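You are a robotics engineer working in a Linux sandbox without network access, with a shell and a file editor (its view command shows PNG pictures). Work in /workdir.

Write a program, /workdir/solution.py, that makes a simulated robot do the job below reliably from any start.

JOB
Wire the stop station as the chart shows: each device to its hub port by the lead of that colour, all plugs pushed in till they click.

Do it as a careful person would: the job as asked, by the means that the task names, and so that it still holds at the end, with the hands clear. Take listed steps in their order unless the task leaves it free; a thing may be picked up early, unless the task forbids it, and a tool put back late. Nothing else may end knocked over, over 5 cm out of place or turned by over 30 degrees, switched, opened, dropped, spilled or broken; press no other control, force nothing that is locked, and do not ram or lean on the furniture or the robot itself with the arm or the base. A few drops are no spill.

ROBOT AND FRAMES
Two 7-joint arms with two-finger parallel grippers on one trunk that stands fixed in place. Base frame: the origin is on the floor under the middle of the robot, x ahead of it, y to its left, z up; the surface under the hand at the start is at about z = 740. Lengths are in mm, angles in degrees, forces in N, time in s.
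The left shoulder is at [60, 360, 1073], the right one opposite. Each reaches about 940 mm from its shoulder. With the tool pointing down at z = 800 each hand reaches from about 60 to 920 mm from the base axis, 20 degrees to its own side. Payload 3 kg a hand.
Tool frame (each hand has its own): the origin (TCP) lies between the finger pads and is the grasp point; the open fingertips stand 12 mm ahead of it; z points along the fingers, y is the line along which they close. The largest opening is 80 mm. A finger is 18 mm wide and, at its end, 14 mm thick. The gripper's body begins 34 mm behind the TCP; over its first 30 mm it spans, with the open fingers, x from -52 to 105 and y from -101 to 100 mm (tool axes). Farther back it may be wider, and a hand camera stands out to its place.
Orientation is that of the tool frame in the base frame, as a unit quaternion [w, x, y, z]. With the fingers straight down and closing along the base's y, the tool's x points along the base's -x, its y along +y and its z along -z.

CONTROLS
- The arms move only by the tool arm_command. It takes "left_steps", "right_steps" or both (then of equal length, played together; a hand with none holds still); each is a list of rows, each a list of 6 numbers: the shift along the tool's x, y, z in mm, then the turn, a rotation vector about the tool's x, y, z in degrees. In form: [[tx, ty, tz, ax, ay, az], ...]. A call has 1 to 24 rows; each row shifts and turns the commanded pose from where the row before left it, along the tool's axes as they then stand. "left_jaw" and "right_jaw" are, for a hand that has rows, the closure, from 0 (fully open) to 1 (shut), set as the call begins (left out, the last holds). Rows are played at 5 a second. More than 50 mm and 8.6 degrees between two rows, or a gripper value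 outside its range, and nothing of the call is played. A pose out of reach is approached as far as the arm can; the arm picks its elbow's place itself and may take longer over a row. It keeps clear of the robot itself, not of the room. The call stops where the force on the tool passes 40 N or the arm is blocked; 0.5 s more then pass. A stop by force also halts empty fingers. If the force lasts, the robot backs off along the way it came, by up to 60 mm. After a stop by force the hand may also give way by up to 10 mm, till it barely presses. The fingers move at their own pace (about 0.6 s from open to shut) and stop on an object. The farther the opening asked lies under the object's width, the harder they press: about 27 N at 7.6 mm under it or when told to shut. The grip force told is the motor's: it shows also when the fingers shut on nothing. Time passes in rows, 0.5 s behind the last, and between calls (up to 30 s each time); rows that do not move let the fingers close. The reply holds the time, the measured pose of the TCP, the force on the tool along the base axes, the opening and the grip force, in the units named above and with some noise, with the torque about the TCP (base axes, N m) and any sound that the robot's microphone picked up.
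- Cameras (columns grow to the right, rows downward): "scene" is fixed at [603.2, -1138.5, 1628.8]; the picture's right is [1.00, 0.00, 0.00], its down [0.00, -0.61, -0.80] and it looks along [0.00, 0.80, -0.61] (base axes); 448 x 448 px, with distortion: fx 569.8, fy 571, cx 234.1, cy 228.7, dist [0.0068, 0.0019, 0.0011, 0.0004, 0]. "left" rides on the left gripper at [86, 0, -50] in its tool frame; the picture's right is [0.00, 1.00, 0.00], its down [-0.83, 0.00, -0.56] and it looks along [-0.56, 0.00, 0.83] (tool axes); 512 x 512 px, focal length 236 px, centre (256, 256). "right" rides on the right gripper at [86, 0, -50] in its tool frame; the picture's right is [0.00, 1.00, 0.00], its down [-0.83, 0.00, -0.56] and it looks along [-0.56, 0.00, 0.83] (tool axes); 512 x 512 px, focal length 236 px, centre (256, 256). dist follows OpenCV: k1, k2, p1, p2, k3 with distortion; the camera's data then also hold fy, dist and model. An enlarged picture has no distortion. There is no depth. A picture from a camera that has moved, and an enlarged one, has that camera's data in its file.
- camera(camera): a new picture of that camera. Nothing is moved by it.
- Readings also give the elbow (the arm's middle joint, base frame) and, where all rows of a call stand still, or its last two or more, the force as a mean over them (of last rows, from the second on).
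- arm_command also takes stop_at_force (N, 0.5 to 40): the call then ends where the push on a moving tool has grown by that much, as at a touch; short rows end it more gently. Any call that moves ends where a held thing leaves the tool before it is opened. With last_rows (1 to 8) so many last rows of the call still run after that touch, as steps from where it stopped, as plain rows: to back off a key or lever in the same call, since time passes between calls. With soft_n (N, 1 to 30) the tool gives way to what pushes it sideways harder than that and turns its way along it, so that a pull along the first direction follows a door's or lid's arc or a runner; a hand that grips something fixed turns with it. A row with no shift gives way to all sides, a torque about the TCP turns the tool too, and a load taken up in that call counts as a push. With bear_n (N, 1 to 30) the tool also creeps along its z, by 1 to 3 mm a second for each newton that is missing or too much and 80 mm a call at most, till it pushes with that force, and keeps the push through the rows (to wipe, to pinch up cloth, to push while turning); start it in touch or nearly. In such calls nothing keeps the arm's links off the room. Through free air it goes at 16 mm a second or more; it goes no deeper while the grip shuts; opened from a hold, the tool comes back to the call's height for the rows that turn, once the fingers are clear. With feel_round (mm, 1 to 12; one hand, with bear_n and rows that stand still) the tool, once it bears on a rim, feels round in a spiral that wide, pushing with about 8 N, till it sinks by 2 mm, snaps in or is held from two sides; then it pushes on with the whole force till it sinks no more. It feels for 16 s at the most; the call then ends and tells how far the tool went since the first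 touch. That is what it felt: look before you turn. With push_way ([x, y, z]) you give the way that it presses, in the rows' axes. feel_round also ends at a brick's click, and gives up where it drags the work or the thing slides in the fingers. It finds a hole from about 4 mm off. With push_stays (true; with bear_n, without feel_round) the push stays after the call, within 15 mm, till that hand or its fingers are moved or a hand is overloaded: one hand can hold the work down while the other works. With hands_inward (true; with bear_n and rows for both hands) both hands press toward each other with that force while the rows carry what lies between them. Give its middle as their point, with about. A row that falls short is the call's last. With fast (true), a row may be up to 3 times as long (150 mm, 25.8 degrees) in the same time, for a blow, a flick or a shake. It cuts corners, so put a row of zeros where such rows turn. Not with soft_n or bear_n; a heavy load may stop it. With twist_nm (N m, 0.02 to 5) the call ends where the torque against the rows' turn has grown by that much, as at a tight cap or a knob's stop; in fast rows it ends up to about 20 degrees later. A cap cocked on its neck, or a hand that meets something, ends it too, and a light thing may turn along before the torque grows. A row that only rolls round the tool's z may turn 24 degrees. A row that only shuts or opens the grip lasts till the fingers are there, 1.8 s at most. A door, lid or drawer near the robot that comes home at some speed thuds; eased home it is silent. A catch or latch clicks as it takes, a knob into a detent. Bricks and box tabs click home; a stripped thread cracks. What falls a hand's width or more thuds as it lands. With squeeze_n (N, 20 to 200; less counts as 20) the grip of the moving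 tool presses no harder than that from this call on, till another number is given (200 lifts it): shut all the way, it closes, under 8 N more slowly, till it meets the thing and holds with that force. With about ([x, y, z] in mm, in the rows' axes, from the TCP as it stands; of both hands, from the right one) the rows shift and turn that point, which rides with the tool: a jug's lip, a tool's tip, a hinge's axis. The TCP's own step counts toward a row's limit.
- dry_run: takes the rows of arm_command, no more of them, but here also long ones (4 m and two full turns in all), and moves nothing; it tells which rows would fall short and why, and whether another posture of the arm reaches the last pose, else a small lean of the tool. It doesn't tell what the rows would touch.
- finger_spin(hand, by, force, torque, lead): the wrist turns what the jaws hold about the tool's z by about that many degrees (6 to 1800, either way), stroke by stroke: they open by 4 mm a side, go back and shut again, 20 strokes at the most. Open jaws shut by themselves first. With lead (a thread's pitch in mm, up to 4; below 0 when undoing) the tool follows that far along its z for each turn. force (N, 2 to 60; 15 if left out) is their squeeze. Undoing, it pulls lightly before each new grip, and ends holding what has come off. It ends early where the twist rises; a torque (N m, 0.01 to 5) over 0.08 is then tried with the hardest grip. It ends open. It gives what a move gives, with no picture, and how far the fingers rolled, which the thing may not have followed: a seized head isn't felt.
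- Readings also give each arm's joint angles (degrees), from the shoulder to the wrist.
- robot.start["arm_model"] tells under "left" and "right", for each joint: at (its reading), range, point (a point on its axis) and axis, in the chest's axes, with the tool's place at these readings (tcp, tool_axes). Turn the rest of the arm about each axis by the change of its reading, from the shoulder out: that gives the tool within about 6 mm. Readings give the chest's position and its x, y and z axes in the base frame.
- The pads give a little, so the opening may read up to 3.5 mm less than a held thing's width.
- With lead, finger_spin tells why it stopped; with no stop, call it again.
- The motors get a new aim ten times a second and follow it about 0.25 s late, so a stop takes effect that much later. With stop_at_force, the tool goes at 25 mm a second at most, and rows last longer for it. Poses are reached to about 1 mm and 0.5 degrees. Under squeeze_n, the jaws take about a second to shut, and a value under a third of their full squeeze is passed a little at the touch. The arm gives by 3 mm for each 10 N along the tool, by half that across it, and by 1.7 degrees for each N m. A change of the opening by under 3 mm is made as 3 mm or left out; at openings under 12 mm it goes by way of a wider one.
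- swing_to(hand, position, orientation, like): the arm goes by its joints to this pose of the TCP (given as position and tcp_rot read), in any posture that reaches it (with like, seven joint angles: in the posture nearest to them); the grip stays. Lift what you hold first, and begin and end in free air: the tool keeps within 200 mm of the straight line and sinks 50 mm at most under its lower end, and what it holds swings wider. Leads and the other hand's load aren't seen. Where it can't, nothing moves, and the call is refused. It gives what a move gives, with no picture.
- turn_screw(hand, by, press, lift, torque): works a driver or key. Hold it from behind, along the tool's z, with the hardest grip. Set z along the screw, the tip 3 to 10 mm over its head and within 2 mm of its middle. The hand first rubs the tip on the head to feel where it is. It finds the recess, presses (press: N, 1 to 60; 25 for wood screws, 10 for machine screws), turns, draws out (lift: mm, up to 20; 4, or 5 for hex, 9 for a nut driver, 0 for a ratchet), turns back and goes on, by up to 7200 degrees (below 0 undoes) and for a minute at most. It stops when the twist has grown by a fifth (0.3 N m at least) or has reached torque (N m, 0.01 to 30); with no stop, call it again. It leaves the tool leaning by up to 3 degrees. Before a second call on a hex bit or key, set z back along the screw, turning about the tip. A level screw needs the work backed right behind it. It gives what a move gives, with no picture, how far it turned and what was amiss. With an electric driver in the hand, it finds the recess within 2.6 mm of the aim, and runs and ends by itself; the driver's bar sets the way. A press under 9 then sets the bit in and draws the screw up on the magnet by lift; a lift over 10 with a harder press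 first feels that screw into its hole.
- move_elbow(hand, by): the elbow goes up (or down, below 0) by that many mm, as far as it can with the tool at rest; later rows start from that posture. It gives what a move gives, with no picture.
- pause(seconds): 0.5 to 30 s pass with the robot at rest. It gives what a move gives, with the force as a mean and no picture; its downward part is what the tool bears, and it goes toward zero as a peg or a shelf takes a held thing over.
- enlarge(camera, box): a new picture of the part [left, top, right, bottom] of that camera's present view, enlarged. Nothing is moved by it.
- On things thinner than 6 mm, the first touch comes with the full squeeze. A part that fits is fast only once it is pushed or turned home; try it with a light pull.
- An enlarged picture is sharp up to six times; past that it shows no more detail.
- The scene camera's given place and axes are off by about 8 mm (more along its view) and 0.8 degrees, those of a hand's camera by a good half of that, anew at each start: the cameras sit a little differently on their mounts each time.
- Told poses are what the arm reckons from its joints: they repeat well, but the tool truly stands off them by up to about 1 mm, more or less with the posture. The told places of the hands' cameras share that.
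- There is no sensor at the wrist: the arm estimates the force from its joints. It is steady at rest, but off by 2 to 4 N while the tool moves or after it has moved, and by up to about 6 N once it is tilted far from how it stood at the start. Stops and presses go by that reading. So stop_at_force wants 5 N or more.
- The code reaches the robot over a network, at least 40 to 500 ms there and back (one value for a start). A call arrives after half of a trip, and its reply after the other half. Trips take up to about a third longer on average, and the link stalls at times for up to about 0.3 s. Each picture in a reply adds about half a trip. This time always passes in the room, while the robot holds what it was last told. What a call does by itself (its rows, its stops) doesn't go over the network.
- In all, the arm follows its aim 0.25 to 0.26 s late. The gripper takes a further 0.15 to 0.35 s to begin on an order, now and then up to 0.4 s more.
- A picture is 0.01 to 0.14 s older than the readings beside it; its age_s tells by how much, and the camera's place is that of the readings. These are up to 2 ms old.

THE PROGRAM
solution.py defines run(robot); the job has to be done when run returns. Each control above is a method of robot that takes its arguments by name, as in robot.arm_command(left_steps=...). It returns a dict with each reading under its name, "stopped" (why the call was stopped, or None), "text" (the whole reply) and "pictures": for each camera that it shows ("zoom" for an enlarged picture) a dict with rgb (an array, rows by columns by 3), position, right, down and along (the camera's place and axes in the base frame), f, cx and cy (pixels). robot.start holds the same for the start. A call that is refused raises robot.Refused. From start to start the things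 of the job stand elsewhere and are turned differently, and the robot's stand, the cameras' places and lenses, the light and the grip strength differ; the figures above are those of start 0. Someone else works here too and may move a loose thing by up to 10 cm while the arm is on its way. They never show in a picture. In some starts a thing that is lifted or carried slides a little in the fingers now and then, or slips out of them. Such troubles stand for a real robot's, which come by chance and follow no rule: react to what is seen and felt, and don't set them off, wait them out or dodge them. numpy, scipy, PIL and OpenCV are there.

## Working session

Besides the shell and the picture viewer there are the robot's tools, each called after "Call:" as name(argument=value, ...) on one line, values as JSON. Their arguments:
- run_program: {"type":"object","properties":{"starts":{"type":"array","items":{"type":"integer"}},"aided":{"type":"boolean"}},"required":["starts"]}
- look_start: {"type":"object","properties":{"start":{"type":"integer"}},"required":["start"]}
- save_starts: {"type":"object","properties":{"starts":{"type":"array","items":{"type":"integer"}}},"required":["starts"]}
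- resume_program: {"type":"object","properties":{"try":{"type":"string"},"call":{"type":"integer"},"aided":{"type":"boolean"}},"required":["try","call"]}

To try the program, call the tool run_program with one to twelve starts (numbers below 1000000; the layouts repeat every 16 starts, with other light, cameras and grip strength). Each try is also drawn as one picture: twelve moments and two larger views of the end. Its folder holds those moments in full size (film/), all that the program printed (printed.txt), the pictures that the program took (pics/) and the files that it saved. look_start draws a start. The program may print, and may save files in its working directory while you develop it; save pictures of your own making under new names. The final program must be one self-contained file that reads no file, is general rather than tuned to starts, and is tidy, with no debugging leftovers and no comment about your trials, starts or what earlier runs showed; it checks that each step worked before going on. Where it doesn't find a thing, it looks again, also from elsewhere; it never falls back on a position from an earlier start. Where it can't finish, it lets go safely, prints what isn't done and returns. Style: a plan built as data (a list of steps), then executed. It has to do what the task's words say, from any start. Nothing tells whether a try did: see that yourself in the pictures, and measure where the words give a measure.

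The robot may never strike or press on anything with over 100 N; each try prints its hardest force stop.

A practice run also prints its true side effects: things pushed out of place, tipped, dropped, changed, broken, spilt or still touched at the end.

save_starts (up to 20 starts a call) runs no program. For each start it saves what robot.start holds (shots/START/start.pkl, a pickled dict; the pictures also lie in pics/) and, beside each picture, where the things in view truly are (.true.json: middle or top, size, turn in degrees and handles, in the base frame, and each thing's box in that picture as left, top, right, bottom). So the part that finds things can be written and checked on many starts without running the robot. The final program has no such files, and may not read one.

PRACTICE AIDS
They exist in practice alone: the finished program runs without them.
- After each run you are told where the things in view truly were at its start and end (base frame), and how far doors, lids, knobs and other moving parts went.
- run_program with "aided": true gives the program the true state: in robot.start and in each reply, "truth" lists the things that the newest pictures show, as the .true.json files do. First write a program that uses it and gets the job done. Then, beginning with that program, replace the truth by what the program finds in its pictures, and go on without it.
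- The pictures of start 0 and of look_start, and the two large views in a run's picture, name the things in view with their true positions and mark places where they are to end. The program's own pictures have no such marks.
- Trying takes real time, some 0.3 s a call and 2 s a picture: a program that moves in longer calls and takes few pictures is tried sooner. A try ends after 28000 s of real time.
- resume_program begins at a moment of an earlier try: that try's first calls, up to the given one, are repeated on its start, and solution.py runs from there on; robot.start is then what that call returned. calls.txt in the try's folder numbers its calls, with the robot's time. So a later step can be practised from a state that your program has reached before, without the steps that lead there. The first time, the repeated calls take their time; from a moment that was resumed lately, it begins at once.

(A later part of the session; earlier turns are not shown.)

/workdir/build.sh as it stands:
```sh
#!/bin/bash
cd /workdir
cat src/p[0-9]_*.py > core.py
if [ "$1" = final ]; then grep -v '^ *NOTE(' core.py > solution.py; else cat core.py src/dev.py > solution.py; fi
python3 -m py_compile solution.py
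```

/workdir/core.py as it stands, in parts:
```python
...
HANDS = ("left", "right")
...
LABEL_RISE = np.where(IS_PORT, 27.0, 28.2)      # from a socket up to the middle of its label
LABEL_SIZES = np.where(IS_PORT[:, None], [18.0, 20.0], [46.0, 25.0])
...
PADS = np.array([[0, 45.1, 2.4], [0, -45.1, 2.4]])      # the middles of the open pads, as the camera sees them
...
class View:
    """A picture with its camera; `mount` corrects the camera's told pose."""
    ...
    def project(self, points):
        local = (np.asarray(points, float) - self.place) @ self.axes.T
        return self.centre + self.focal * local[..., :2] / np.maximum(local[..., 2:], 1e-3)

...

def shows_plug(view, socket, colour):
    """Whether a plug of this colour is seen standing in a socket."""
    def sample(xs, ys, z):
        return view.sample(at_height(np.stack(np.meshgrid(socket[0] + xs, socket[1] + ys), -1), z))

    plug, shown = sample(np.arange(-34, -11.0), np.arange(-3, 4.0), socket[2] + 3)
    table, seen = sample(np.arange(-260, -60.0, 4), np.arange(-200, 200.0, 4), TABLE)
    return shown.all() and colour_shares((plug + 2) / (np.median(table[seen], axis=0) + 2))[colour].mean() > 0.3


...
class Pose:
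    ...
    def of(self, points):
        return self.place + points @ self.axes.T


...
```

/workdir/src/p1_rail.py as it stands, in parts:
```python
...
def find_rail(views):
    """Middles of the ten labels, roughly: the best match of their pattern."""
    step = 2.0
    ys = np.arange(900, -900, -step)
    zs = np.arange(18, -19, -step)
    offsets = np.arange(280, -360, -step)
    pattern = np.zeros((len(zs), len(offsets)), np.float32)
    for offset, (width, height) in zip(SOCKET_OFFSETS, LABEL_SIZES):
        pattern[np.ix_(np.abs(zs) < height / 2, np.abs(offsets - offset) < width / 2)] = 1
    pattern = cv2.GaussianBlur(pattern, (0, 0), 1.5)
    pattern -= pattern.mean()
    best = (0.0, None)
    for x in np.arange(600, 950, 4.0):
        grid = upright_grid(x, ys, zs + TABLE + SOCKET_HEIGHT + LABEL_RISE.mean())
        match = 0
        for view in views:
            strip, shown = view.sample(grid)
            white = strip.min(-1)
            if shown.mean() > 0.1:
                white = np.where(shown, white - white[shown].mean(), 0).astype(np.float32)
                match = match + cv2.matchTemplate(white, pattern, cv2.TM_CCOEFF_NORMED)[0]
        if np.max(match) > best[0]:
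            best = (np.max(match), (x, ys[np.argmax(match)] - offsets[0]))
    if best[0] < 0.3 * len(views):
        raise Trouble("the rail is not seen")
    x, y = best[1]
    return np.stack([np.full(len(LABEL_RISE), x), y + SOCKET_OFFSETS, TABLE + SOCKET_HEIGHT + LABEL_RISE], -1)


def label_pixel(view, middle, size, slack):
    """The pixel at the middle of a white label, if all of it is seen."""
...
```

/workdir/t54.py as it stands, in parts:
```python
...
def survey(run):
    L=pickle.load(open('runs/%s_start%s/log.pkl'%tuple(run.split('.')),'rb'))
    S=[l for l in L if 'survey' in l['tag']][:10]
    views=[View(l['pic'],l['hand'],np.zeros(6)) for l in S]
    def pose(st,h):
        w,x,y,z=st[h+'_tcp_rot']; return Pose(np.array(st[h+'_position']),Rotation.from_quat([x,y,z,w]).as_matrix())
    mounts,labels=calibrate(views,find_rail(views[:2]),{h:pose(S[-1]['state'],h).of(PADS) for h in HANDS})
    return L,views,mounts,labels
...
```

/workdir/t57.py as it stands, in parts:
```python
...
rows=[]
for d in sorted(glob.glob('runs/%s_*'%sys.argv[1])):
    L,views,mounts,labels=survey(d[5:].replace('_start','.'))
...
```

Call:
run_program(starts=[326,346,322,396,357,347,371,329,324,310], aided=true)

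```text
start 326: the program ran to its end; ended at 53 s after 66 calls; force stops 0; side effects: none; picture: runs/051_start326/film.png
truly, at the start (base frame, mm): yellow lead middle [487.0, -214.0, 743.0]; yellow plug middle [605.0, -190.0, 747.0], turned -91.0 degrees; yellow plug middle [604.0, -242.0, 747.0], turned -91.0 degrees; green lead middle [620.0, 398.0, 743.0]; green plug middle [740.0, 379.0, 747.0], turned -111.0 degrees; green plug middle [721.0, 331.0, 747.0], turned -111.0 degrees; red lead middle [596.0, -331.0, 743.0]; red plug middle [714.0, -305.0, 747.0], turned -90.0 degrees; red plug middle [714.0, -357.0, 747.0], turned -90.0 degrees; blue lead middle [601.0, 19.0, 743.0]; blue plug middle [721.0, 16.0, 747.0], turned -104.0 degrees; blue plug middle [709.0, -34.0, 747.0], turned -104.0 degrees; white lead middle [560.0, 181.0, 743.0]; white plug middle [679.0, 166.0, 747.0], turned -110.0 degrees; white plug middle [662.0, 117.0, 747.0], turned -110.0 degrees
truly, at the end (base frame, mm): yellow lead middle [487.0, -214.0, 743.0]; yellow plug middle [605.0, -190.0, 747.0], turned -91.0 degrees; yellow plug middle [604.0, -242.0, 747.0], turned -91.0 degrees; green lead middle [620.0, 398.0, 743.0]; green plug middle [740.0, 379.0, 747.0], turned -111.0 degrees; green plug middle [721.0, 331.0, 747.0], turned -111.0 degrees; red lead middle [596.0, -331.0, 743.0]; red plug middle [714.0, -305.0, 747.0], turned -90.0 degrees; red plug middle [714.0, -357.0, 747.0], turned -90.0 degrees; blue lead middle [601.0, 19.0, 743.0]; blue plug middle [721.0, 16.0, 747.0], turned -104.0 degrees; blue plug middle [709.0, -34.0, 747.0], turned -104.0 degrees; white lead middle [560.0, 181.0, 743.0]; white plug middle [679.0, 166.0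, 747.0], turned -110.0 degrees; white plug middle [662.0, 117.0, 747.0], turned -110.0 degrees; wiring chart middle [1016.0, -31.0, 873.0], turned -73.0 degrees
PERCEPTION ONLY y03 g15 r72 b84 w96  [True, True] [True, True]
All leads are plugged in as the chart shows.

start 346: the program ran to its end; ended at 50 s after 66 calls; force stops 0; side effects: none; picture: runs/051_start346/film.png
truly, at the start (base frame, mm): yellow lead middle [417.0, -81.0, 743.0]; yellow plug middle [536.0, -101.0, 747.0], turned -112.0 degrees; yellow plug middle [516.0, -149.0, 747.0], turned -112.0 degrees; green lead middle [571.0, 263.0, 743.0]; green plug middle [653.0, 352.0, 747.0], turned -55.0 degrees; green plug middle [683.0, 309.0, 747.0], turned -55.0 degrees; red lead middle [626.0, -446.0, 743.0]; red plug middle [734.0, -393.0, 747.0], turned -76.0 degrees; red plug middle [746.0, -443.0, 747.0], turned -76.0 degrees; blue lead middle [567.0, 44.0, 743.0]; blue plug middle [673.0, 89.0, 747.0], turned -70.0 degrees; blue plug middle [691.0, 40.0, 747.0], turned -70.0 degrees; white lead middle [406.0, 102.0, 742.0]; white plug middle [526.0, 94.0, 747.0], turned -106.0 degrees; white plug middle [512.0, 44.0, 747.0], turned -106.0 degrees
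truly, at the end (base frame, mm): yellow lead middle [417.0, -81.0, 743.0]; yellow plug middle [536.0, -101.0, 747.0], turned -112.0 degrees; yellow plug middle [516.0, -149.0, 747.0], turned -112.0 degrees; green lead middle [571.0, 263.0, 743.0]; green plug middle [683.0, 309.0, 747.0], turned -55.0 degrees; red lead middle [626.0, -446.0, 743.0]; red plug middle [734.0, -393.0, 747.0], turned -76.0 degrees; red plug middle [746.0, -443.0, 747.0], turned -76.0 degrees; blue lead middle [567.0, 44.0, 743.0]; blue plug middle [673.0, 89.0, 747.0], turned -70.0 degrees; blue plug middle [691.0, 40.0, 747.0], turned -70.0 degrees; white plug middle [526.0, 94.0, 747.0], turned -106.0 degrees; white plug middle [512.0, 44.0, 747.0], turned -106.0 degrees
PERCEPTION ONLY y03 g15 r72 b84 w96  [True, True] [True, True]
All leads are plugged in as the chart shows.

start 322: the program ran to its end; ended at 52 s after 66 calls; force stops 0; side effects: none; picture: runs/051_start322/film.png
truly, at the start (base frame, mm): yellow lead middle [516.0, 15.0, 747.0]; yellow plug middle [640.0, 13.0, 748.0], turned -103.0 degrees; yellow plug middle [620.0, -42.0, 750.0], turned -104.0 degrees; green lead middle [472.0, 472.0, 743.0]; green plug middle [593.0, 475.0, 747.0], turned -101.0 degrees; green plug middle [583.0, 424.0, 747.0], turned -101.0 degrees; red lead middle [609.0, -75.0, 743.0]; red plug middle [723.0, -115.0, 747.0], turned -125.0 degrees; red plug middle [693.0, -158.0, 747.0], turned -125.0 degrees; blue lead middle [542.0, 40.0, 743.0]; blue plug middle [625.0, 127.0, 747.0], turned -59.0 degrees; blue plug middle [655.0, 84.0, 747.0], turned -55.0 degrees; white lead middle [610.0, 318.0, 743.0]; white plug middle [696.0, 403.0, 747.0], turned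 -58.0 degrees; white plug middle [724.0, 358.0, 747.0], turned -58.0 degrees
truly, at the end (base frame, mm): yellow lead middle [516.0, 15.0, 747.0]; yellow plug middle [640.0, 13.0, 748.0], turned -103.0 degrees; yellow plug middle [620.0, -42.0, 750.0], turned -104.0 degrees; green lead middle [472.0, 472.0, 743.0]; green plug middle [593.0, 475.0, 747.0], turned -101.0 degrees; green plug middle [583.0, 424.0, 747.0], turned -101.0 degrees; red lead middle [609.0, -75.0, 743.0]; red plug middle [723.0, -115.0, 747.0], turned -125.0 degrees; red plug middle [693.0, -158.0, 747.0], turned -125.0 degrees; blue lead middle [542.0, 40.0, 743.0]; blue plug middle [625.0, 127.0, 747.0], turned -59.0 degrees; blue plug middle [655.0, 84.0, 747.0], turned -55.0 degrees; white lead middle [610.0, 318.0, 743.0]; white plug middle [696.0, 403.0, 747.0], turned -58.0 degrees; white plug middle [724.0, 358.0, 747.0], turned -58.0 degrees; wiring chart middle [1039.0, 198.0, 873.0], turned -108.0 degrees
PERCEPTION ONLY y03 g15 r72 b84 w96  [True, True] [True, True]
All leads are plugged in as the chart shows.

start 396: the program ran to its end; ended at 45 s after 66 calls; force stops 0; side effects: none; picture: runs/051_start396/film.png
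truly, at the start (base frame, mm): yellow lead middle [575.0, -60.0, 745.0]; yellow plug middle [692.0, -91.0, 747.0], turned -117.0 degrees; yellow plug middle [668.0, -137.0, 747.0], turned -117.0 degrees; green lead middle [586.0, 333.0, 743.0]; green plug middle [684.0, 402.0, 747.0], turned -67.0 degrees; green plug middle [704.0, 354.0, 747.0], turned -67.0 degrees; red lead middle [647.0, -334.0, 743.0]; red plug middle [746.0, -266.0, 747.0], turned -68.0 degrees; red plug middle [766.0, -315.0, 747.0], turned -68.0 degrees; blue lead middle [658.0, -33.0, 743.0]; blue plug middle [748.0, 46.0, 747.0], turned -62.0 degrees; blue plug middle [774.0, 1.0, 747.0], turned -61.0 degrees; white lead middle [622.0, 236.0, 743.0]; white plug middle [739.0, 262.0, 747.0], turned -90.0 degrees; white plug middle [739.0, 210.0, 747.0], turned -90.0 degrees
truly, at the end (base frame, mm): yellow lead middle [575.0, -60.0, 745.0]; yellow plug middle [692.0, -91.0, 747.0], turned -117.0 degrees; yellow plug middle [668.0, -137.0, 747.0], turned -117.0 degrees; green lead middle [586.0, 333.0, 743.0]; green plug middle [704.0, 354.0, 747.0], turned -67.0 degrees; red lead middle [647.0, -334.0, 743.0]; red plug middle [746.0, -266.0, 747.0], turned -68.0 degrees; red plug middle [766.0, -315.0, 747.0], turned -68.0 degrees; blue lead middle [658.0, -33.0, 743.0]; blue plug middle [748.0, 46.0, 747.0], turned -62.0 degrees; blue plug middle [774.0, 1.0, 747.0], turned -61.0 degrees; white lead middle [622.0, 236.0, 743.0]; white plug middle [739.0, 262.0, 747.0], turned -90.0 degrees; white plug middle [739.0, 210.0, 747.0], turned -90.0 degrees
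PERCEPTION ONLY y03 g15 r72 b84 w96  [True, True] [True, True]
All leads are plugged in as the chart shows.

start 357: the program ran to its end; ended at 80 s after 66 calls; force stops 0; side effects: none; picture: runs/051_start357/film.png
truly, at the start (base frame, mm): yellow lead middle [471.0, -118.0, 743.0]; yellow plug middle [591.0, -127.0, 747.0], turned -107.0 degrees; yellow plug middle [576.0, -177.0, 747.0], turned -107.0 degrees; green lead middle [453.0, 253.0, 743.0]; green plug middle [573.0, 264.0, 747.0], turned -97.0 degrees; green plug middle [567.0, 213.0, 747.0], turned -97.0 degrees; red lead middle [568.0, -248.0, 743.0]; red plug middle [680.0, -291.0, 747.0], turned -123.0 degrees; red plug middle [652.0, -334.0, 747.0], turned -123.0 degrees; blue lead middle [513.0, 33.0, 743.0]; blue plug middle [621.0, -20.0, 747.0], turned -129.0 degrees; blue plug middle [588.0, -60.0, 747.0], turned -129.0 degrees; white lead middle [502.0, 135.0, 743.0]; white plug middle [620.0, 158.0, 747.0], turned -91.0 degrees; white plug middle [619.0, 106.0, 747.0], turned -91.0 degrees
truly, at the end (base frame, mm): yellow lead middle [471.0, -118.0, 743.0]; yellow plug middle [591.0, -127.0, 747.0], turned -107.0 degrees; yellow plug middle [576.0, -177.0, 747.0], turned -107.0 degrees; green plug middle [573.0, 264.0, 747.0], turned -97.0 degrees; green plug middle [567.0, 213.0, 747.0], turned -97.0 degrees; red lead middle [568.0, -248.0, 743.0]; red plug middle [680.0, -291.0, 747.0], turned -123.0 degrees; red plug middle [652.0, -334.0, 747.0], turned -123.0 degrees; blue lead middle [513.0, 33.0, 743.0]; blue plug middle [621.0, -20.0, 747.0], turned -129.0 degrees; blue plug middle [588.0, -60.0, 747.0], turned -129.0 degrees; white lead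 middle [502.0, 135.0, 743.0]; white plug middle [620.0, 158.0, 747.0], turned -91.0 degrees; white plug middle [619.0, 106.0, 747.0], turned -91.0 degrees; wiring chart middle [998.0, -99.0, 873.0], turned -75.0 degrees
PERCEPTION ONLY y03 g15 r72 b84 w96  [True, True] [True, True]
All leads are plugged in as the chart shows.

start 347: the program ran to its end; ended at 62 s after 66 calls; force stops 0; side effects: none; picture: runs/051_start347/film.png
truly, at the start (base frame, mm): yellow lead middle [528.0, -32.0, 743.0]; yellow plug middle [641.0, -74.0, 747.0], turned -123.0 degrees; yellow plug middle [613.0, -118.0, 747.0], turned -123.0 degrees; green lead middle [688.0, 421.0, 743.0]; green plug middle [809.0, 417.0, 747.0], turned -104.0 degrees; green plug middle [796.0, 367.0, 747.0], turned -104.0 degrees; red lead middle [650.0, -296.0, 743.0]; red plug middle [747.0, -224.0, 747.0], turned -66.0 degrees; red plug middle [768.0, -271.0, 747.0], turned -66.0 degrees; blue lead middle [617.0, 94.0, 743.0]; blue plug middle [731.0, 134.0, 747.0], turned -83.0 degrees; blue plug middle [737.0, 82.0, 747.0], turned -83.0 degrees; white lead middle [556.0, 284.0, 743.0]; white plug middle [670.0, 244.0, 747.0], turned -122.0 degrees; white plug middle [642.0, 200.0, 747.0], turned -122.0 degrees
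truly, at the end (base frame, mm): yellow plug middle [641.0, -74.0, 747.0], turned -123.0 degrees; yellow plug middle [613.0, -118.0, 747.0], turned -123.0 degrees; green lead middle [688.0, 421.0, 743.0]; green plug middle [809.0, 417.0, 747.0], turned -104.0 degrees; green plug middle [796.0, 367.0, 747.0], turned -104.0 degrees; red lead middle [650.0, -296.0, 743.0]; red plug middle [747.0, -224.0, 747.0], turned -66.0 degrees; red plug middle [768.0, -271.0, 747.0], turned -66.0 degrees; blue lead middle [617.0, 94.0, 743.0]; blue plug middle [731.0, 134.0, 747.0], turned -83.0 degrees; blue plug middle [737.0, 82.0, 747.0], turned -83.0 degrees; white lead middle [556.0, 284.0, 743.0]; white plug middle [670.0, 244.0, 747.0], turned -122.0 degrees; white plug middle [642.0, 200.0, 747.0], turned -122.0 degrees
PERCEPTION ONLY y03 g15 r72 b84 w96  [True, True] [True, True]
All leads are plugged in as the chart shows.

start 371: the program ran to its end; ended at 45 s after 66 calls; force stops 0; side effects: none; picture: runs/051_start371/film.png
truly, at the start (base frame, mm): yellow lead middle [568.0, -183.0, 743.0]; yellow plug middle [673.0, -124.0, 747.0], turned -74.0 degrees; yellow plug middle [688.0, -174.0, 747.0], turned -74.0 degrees; green lead middle [475.0, 270.0, 743.0]; green plug middle [595.0, 285.0, 747.0], turned -95.0 degrees; green plug middle [591.0, 234.0, 747.0], turned -95.0 degrees; red lead middle [576.0, -320.0, 743.0]; red plug middle [671.0, -246.0, 747.0], turned -65.0 degrees; red plug middle [693.0, -293.0, 747.0], turned -65.0 degrees; blue lead middle [599.0, -28.0, 743.0]; blue plug middle [708.0, 22.0, 747.0], turned -78.0 degrees; blue plug middle [719.0, -29.0, 747.0], turned -78.0 degrees; white lead middle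 [602.0, 136.0, 743.0]; white plug middle [722.0, 125.0, 747.0], turned -108.0 degrees; white plug middle [706.0, 75.0, 747.0], turned -108.0 degrees
truly, at the end (base frame, mm): yellow lead middle [568.0, -183.0, 743.0]; yellow plug middle [673.0, -124.0, 747.0], turned -74.0 degrees; yellow plug middle [688.0, -174.0, 747.0], turned -74.0 degrees; green lead middle [475.0, 270.0, 743.0]; green plug middle [595.0, 285.0, 747.0], turned -95.0 degrees; green plug middle [591.0, 234.0, 747.0], turned -95.0 degrees; red lead middle [576.0, -320.0, 743.0]; red plug middle [671.0, -246.0, 747.0], turned -65.0 degrees; red plug middle [693.0, -293.0, 747.0], turned -65.0 degrees; blue lead middle [599.0, -28.0, 743.0]; blue plug middle [708.0, 22.0, 747.0], turned -78.0 degrees; blue plug middle [719.0, -29.0, 747.0], turned -78.0 degrees; white lead middle [602.0, 136.0, 743.0]; white plug middle [722.0, 125.0, 747.0], turned -108.0 degrees; white plug middle [706.0, 75.0, 747.0], turned -108.0 degrees
PERCEPTION ONLY y03 g15 r72 b84 w96  [True, True] [True, True]
All leads are plugged in as the chart shows.

start 329: the program ran to its end; ended at 52 s after 66 calls; force stops 0; side effects: none; picture: runs/051_start329/film.png
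truly, at the start (base frame, mm): yellow lead middle [622.0, -119.0, 743.0]; yellow plug middle [729.0, -62.0, 747.0], turned -74.0 degrees; yellow plug middle [743.0, -112.0, 747.0], turned -74.0 degrees; green lead middle [474.0, 316.0, 743.0]; green plug middle [578.0, 378.0, 747.0], turned -72.0 degrees; green plug middle [594.0, 328.0, 747.0], turned -72.0 degrees; red lead middle [628.0, -366.0, 743.0]; red plug middle [715.0, -282.0, 747.0], turned -58.0 degrees; red plug middle [742.0, -326.0, 747.0], turned -58.0 degrees; blue lead middle [545.0, 102.0, 743.0]; blue plug middle [654.0, 153.0, 747.0], turned -78.0 degrees; blue plug middle [665.0, 103.0, 747.0], turned -78.0 degrees; white lead middle [552.0, 210.0, 743.0]; white plug middle [668.0, 243.0, 747.0], turned -86.0 degrees; white plug middle [671.0, 192.0, 747.0], turned -86.0 degrees
truly, at the end (base frame, mm): yellow lead middle [622.0, -119.0, 743.0]; yellow plug middle [729.0, -62.0, 747.0], turned -74.0 degrees; yellow plug middle [743.0, -112.0, 747.0], turned -74.0 degrees; green lead middle [474.0, 316.0, 743.0]; green plug middle [578.0, 378.0, 747.0], turned -72.0 degrees; green plug middle [594.0, 328.0, 747.0], turned -72.0 degrees; red lead middle [628.0, -366.0, 743.0]; red plug middle [715.0, -282.0, 747.0], turned -58.0 degrees; red plug middle [742.0, -326.0, 747.0], turned -58.0 degrees; blue lead middle [545.0, 102.0, 743.0]; blue plug middle [654.0, 153.0, 747.0], turned -78.0 degrees; blue plug middle [665.0, 103.0, 747.0], turned -78.0 degrees; white lead middle [552.0, 210.0, 743.0]; white plug middle [668.0, 243.0, 747.0], turned -86.0 degrees; white plug middle [671.0, 192.0, 747.0], turned -86.0 degrees; wiring chart middle [1080.0, 114.0, 873.0], turned -109.0 degrees
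PERCEPTION ONLY y03 g15 r72 b84 w96  [True, True] [True, True]
All leads are plugged in as the chart shows.

start 324: the program ran to its end; ended at 46 s after 66 calls; force stops 0; side effects: none; picture: runs/051_start324/film.png
truly, at the start (base frame, mm): yellow lead middle [501.0, -167.0, 743.0]; yellow plug middle [620.0, -188.0, 747.0], turned -112.0 degrees; yellow plug middle [600.0, -236.0, 747.0], turned -112.0 degrees; green lead middle [566.0, 315.0, 743.0]; green plug middle [650.0, 399.0, 747.0], turned -58.0 degrees; green plug middle [680.0, 358.0, 747.0], turned -58.0 degrees; red lead middle [487.0, -253.0, 743.0]; red plug middle [601.0, -292.0, 747.0], turned -122.0 degrees; red plug middle [574.0, -337.0, 747.0], turned -122.0 degrees; blue lead middle [591.0, -3.0, 743.0]; blue plug middle [711.0, 11.0, 747.0], turned -96.0 degrees; blue plug middle [705.0, -41.0, 747.0], turned -96.0 degrees; white lead middle [516.0, 254.0, 747.0]; white plug middle [625.0, 210.0, 747.0], turned 72.0 degrees; white plug middle [593.0, 172.0, 748.0], turned 37.0 degrees
truly, at the end (base frame, mm): yellow lead middle [501.0, -167.0, 743.0]; yellow plug middle [620.0, -188.0, 747.0], turned -112.0 degrees; yellow plug middle [600.0, -236.0, 747.0], turned -112.0 degrees; green lead middle [566.0, 315.0, 743.0]; green plug middle [650.0, 399.0, 747.0], turned -58.0 degrees; green plug middle [680.0, 358.0, 747.0], turned -58.0 degrees; red lead middle [487.0, -253.0, 743.0]; red plug middle [601.0, -292.0, 747.0], turned -122.0 degrees; red plug middle [574.0, -337.0, 747.0], turned -122.0 degrees; blue lead middle [591.0, -3.0, 743.0]; blue plug middle [711.0, 11.0, 747.0], turned -96.0 degrees; blue plug middle [705.0, -41.0, 747.0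], turned -96.0 degrees; white lead middle [516.0, 254.0, 747.0]; white plug middle [625.0, 210.0, 747.0], turned 72.0 degrees; white plug middle [593.0, 172.0, 748.0], turned 37.0 degrees; wiring chart middle [1019.0, 88.0, 873.0], turned -103.0 degrees
PERCEPTION ONLY y03 g15 r72 b84 w96  [True, True] [True, True]
All leads are plugged in as the chart shows.

start 310: the program ran to its end; ended at 77 s after 66 calls; force stops 0; side effects: none; picture: runs/051_start310/film.png
truly, at the start (base frame, mm): yellow lead middle [487.0, -214.0, 743.0]; yellow plug middle [605.0, -190.0, 747.0], turned -91.0 degrees; yellow plug middle [604.0, -242.0, 747.0], turned -91.0 degrees; green lead middle [620.0, 398.0, 743.0]; green plug middle [740.0, 379.0, 747.0], turned -111.0 degrees; green plug middle [721.0, 331.0, 747.0], turned -111.0 degrees; red lead middle [596.0, -331.0, 743.0]; red plug middle [714.0, -305.0, 747.0], turned -90.0 degrees; red plug middle [714.0, -357.0, 747.0], turned -90.0 degrees; blue lead middle [601.0, 19.0, 743.0]; blue plug middle [721.0, 16.0, 747.0], turned -104.0 degrees; blue plug middle [709.0, -34.0, 747.0], turned -104.0 degrees; white lead middle [560.0, 181.0, 743.0]; white plug middle [679.0, 166.0, 747.0], turned -110.0 degrees; white plug middle [662.0, 117.0, 747.0], turned -110.0 degrees
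truly, at the end (base frame, mm): yellow lead middle [487.0, -214.0, 743.0]; yellow plug middle [605.0, -190.0, 747.0], turned -91.0 degrees; yellow plug middle [604.0, -242.0, 747.0], turned -91.0 degrees; green lead middle [620.0, 398.0, 743.0]; green plug middle [740.0, 379.0, 747.0], turned -111.0 degrees; green plug middle [721.0, 331.0, 747.0], turned -111.0 degrees; red lead middle [596.0, -331.0, 743.0]; red plug middle [714.0, -305.0, 747.0], turned -90.0 degrees; red plug middle [714.0, -357.0, 747.0], turned -90.0 degrees; blue lead middle [601.0, 19.0, 743.0]; blue plug middle [721.0, 16.0, 747.0], turned -104.0 degrees; blue plug middle [709.0, -34.0, 747.0], turned -104.0 degrees; white lead middle [560.0, 181.0, 743.0]; white plug middle [679.0, 166.0, 747.0], turned -110.0 degrees; white plug middle [662.0, 117.0, 747.0], turned -110.0 degrees; wiring chart middle [1016.0, -31.0, 873.0], turned -73.0 degrees
PERCEPTION ONLY y03 g15 r72 b84 w96  [True, True] [True, True]
All leads are plugged in as the chart shows.
```

```bash
cd /workdir && ./build.sh && cat > t58.py <<'E'
from t54 import *
import glob,inspect as _i,re
np.set_printoptions(precision=2,suppress=True,linewidth=200)
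def pose(st,h):
    w,x,y,z=st[h+'_tcp_rot']; return Pose(np.array(st[h+'_position']),Rotation.from_quat([x,y,z,w]).as_matrix())
ns=dict(core.__dict__)
exec(_i.getsource(shows_plug).replace("return shown.all() and","return shown.all() *").replace(".mean() > 0.3",".mean()"),ns)
exec(_i.getsource(find_rail).replace("    if best[0] < 0.3","    return best[0]/len(views)\n    if best[0] < 0.3"),ns)
SOCK={'yellow':(0,3),'green':(1,5),'red':(7,2),'blue':(8,4),'white':(9,6)}
rail=[];pad=[];cnt=[];ins={c:[] for c in SOCK};empty={c:[] for c in SOCK}
for d in sorted(d for p in('038','042','043','049','051') for d in glob.glob('runs/%s_*'%p)):
    run=d[5:].replace('_start','.')
    L,views,mounts,labels=survey(run); S=[l for l in L if 'survey' in l['tag']][:10]
    rail.append((ns['find_rail'](views[:2]),run))
    for h in HANDS:
        own=[v for v in views if v.hand==h]; b=np.max([v.rgb.max(-1) for v in own],0)
        pad.append((max(np.median(b[v-8:v+8,u-8:u+8]) for u,v in own[-1].project(pose(S[-1]['state'],h).of(PADS)).astype(int))/np.median(b),run))
        cnt.append((sum(label_pixel(v,*l,4) is not None for v in own for l in zip(labels,LABEL_SIZES)),run))
    sockets=labels-np.outer(LABEL_RISE,[0,0,1])
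    I=[l for l in L if 'inspect' in l['tag']]
    if len(I)<10: continue
    last=[View(l['pic'],l['hand'],mounts[l['hand']]) for l in I[-2:]]
    first=[View(l['pic'],l['hand'],mounts[l['hand']]) for l in I[:2]]
    for c,ss in SOCK.items():
        for s in ss:
            ins[c].append((max(ns['shows_plug'](v,sockets[s],c) for v in last),run))
            empty[c].append((max(ns['shows_plug'](v,sockets[s],c) for v in first),run))
f=lambda a:[(round(float(x),2),r) for x,r in a]
print('rail (>0.3)',f(sorted(rail)[:3]));print('pads (<0.55)',f(sorted(pad)[-3:]));print('labels (>=6)',sorted(cnt)[:3])
for c in SOCK: print(c,'seated (>0.3)',f(sorted(ins[c])[:3]),'| empty',f(sorted(e for e in empty[c] if e[0]<0.5)[-2:]))
E
python3 t58.py
```

```text
rail (>0.3) [(0.62, '049.377'), (0.67, '051.329'), (0.68, '043.111')]
pads (<0.55) [(0.31, '051.326'), (0.31, '042.100'), (0.32, '049.328')]
labels (>=6) [(21, '038.98'), (21, '042.105'), (21, '049.346')]
yellow seated (>0.3) [(0.83, '038.83'), (0.83, '049.326'), (0.85, '043.113')] | empty [(0.0, '042.104'), (0.0, '049.366')]
green seated (>0.3) [(0.75, '049.328'), (0.77, '042.106'), (0.77, '043.116')] | empty [(0.0, '038.90'), (0.0, '049.352')]
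red seated (>0.3) [(0.83, '049.322'), (0.86, '038.98'), (0.86, '049.326')] | empty [(0.01, '042.103'), (0.01, '038.85')]
blue seated (>0.3) [(0.79, '038.98'), (0.81, '042.107'), (0.81, '038.90')] | empty [(0.01, '043.115'), (0.01, '038.86')]
white seated (>0.3) [(0.76, '049.303'), (0.82, '049.326'), (0.83, '038.90')] | empty [(0.01, '043.110'), (0.01, '049.377')]
```

```bash
cd /workdir && ls && cat build.sh && wc -l src/*.py solution.py
```

```text
__pycache__
a1.py
build.sh
cal.pkl
core.py
core_t51.py
e10.py
e11.py
e12.py
e13.py
e14.py
e2.py
e29.py
e3.py
e30.py
e31.py
e32.py
e33.py
e35.py
e36.py
e39.py
e4.py
e40.py
e41.py
e5.py
e6.py
e7.py
e8.py
e9.py
e_common.py
e_tmp.py
ed.py
exp.sh
first.pkl
h0.py
h1.py
hang.pkl
hangs
hold.pkl
hold_old.pkl
kin.py
lg.py
lib0.py
lib1.py
mkhang.py
mkhold.py
o1.txt
o2.txt
old
pics
r49_0.pkl
r49_1.pkl
r_0.35_28.pkl
r_0.35_55.pkl
runs
sh.py
shots
show.py
sm.py
solution.py
src
st.py
start0
t1.py
t10.py
t11.py
t12.py
t13.py
t14.py
t15.py
t16.py
t17.py
t18.py
t19.py
t2.py
t20.py
t21.py
t22.py
t23.py
t24.py
t25.py
t26.py
t27.py
t28.py
t29.py
t3.py
t30.py
t31.py
t32.py
t33.py
t34.py
t35.py
t36.py
t37.py
t38.py
t39.py
t4.py
t40.py
t41.py
t42.py
t43.py
t44.py
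t45.py
t46.py
t47.py
t48.py
t49.py
t49r.py
t5.py
t50.py
t51.py
t52.py
t53.py
t54.py
t55.py
t56.py
t57.py
t58.py
t6.py
t7.py
t8.py
t9.py
top.py
tr.sh
tv.py
util.py
v
#!/bin/bash
cd /workdir
cat src/p[0-9]_*.py > core.py
if [ "$1" = final ]; then grep -v '^ *NOTE(' core.py > solution.py; else cat core.py src/dev.py > solution.py; fi
python3 -m py_compile solution.py
    87 src/dev.py
   185 src/p0_head.py
   122 src/p1_rail.py
   115 src/p2_chart.py
   184 src/p3_leads.py
   285 src/p4_station.py
   119 src/p5_arms.py
   428 src/p6_job.py
  1525 solution.py
  3050 total
```

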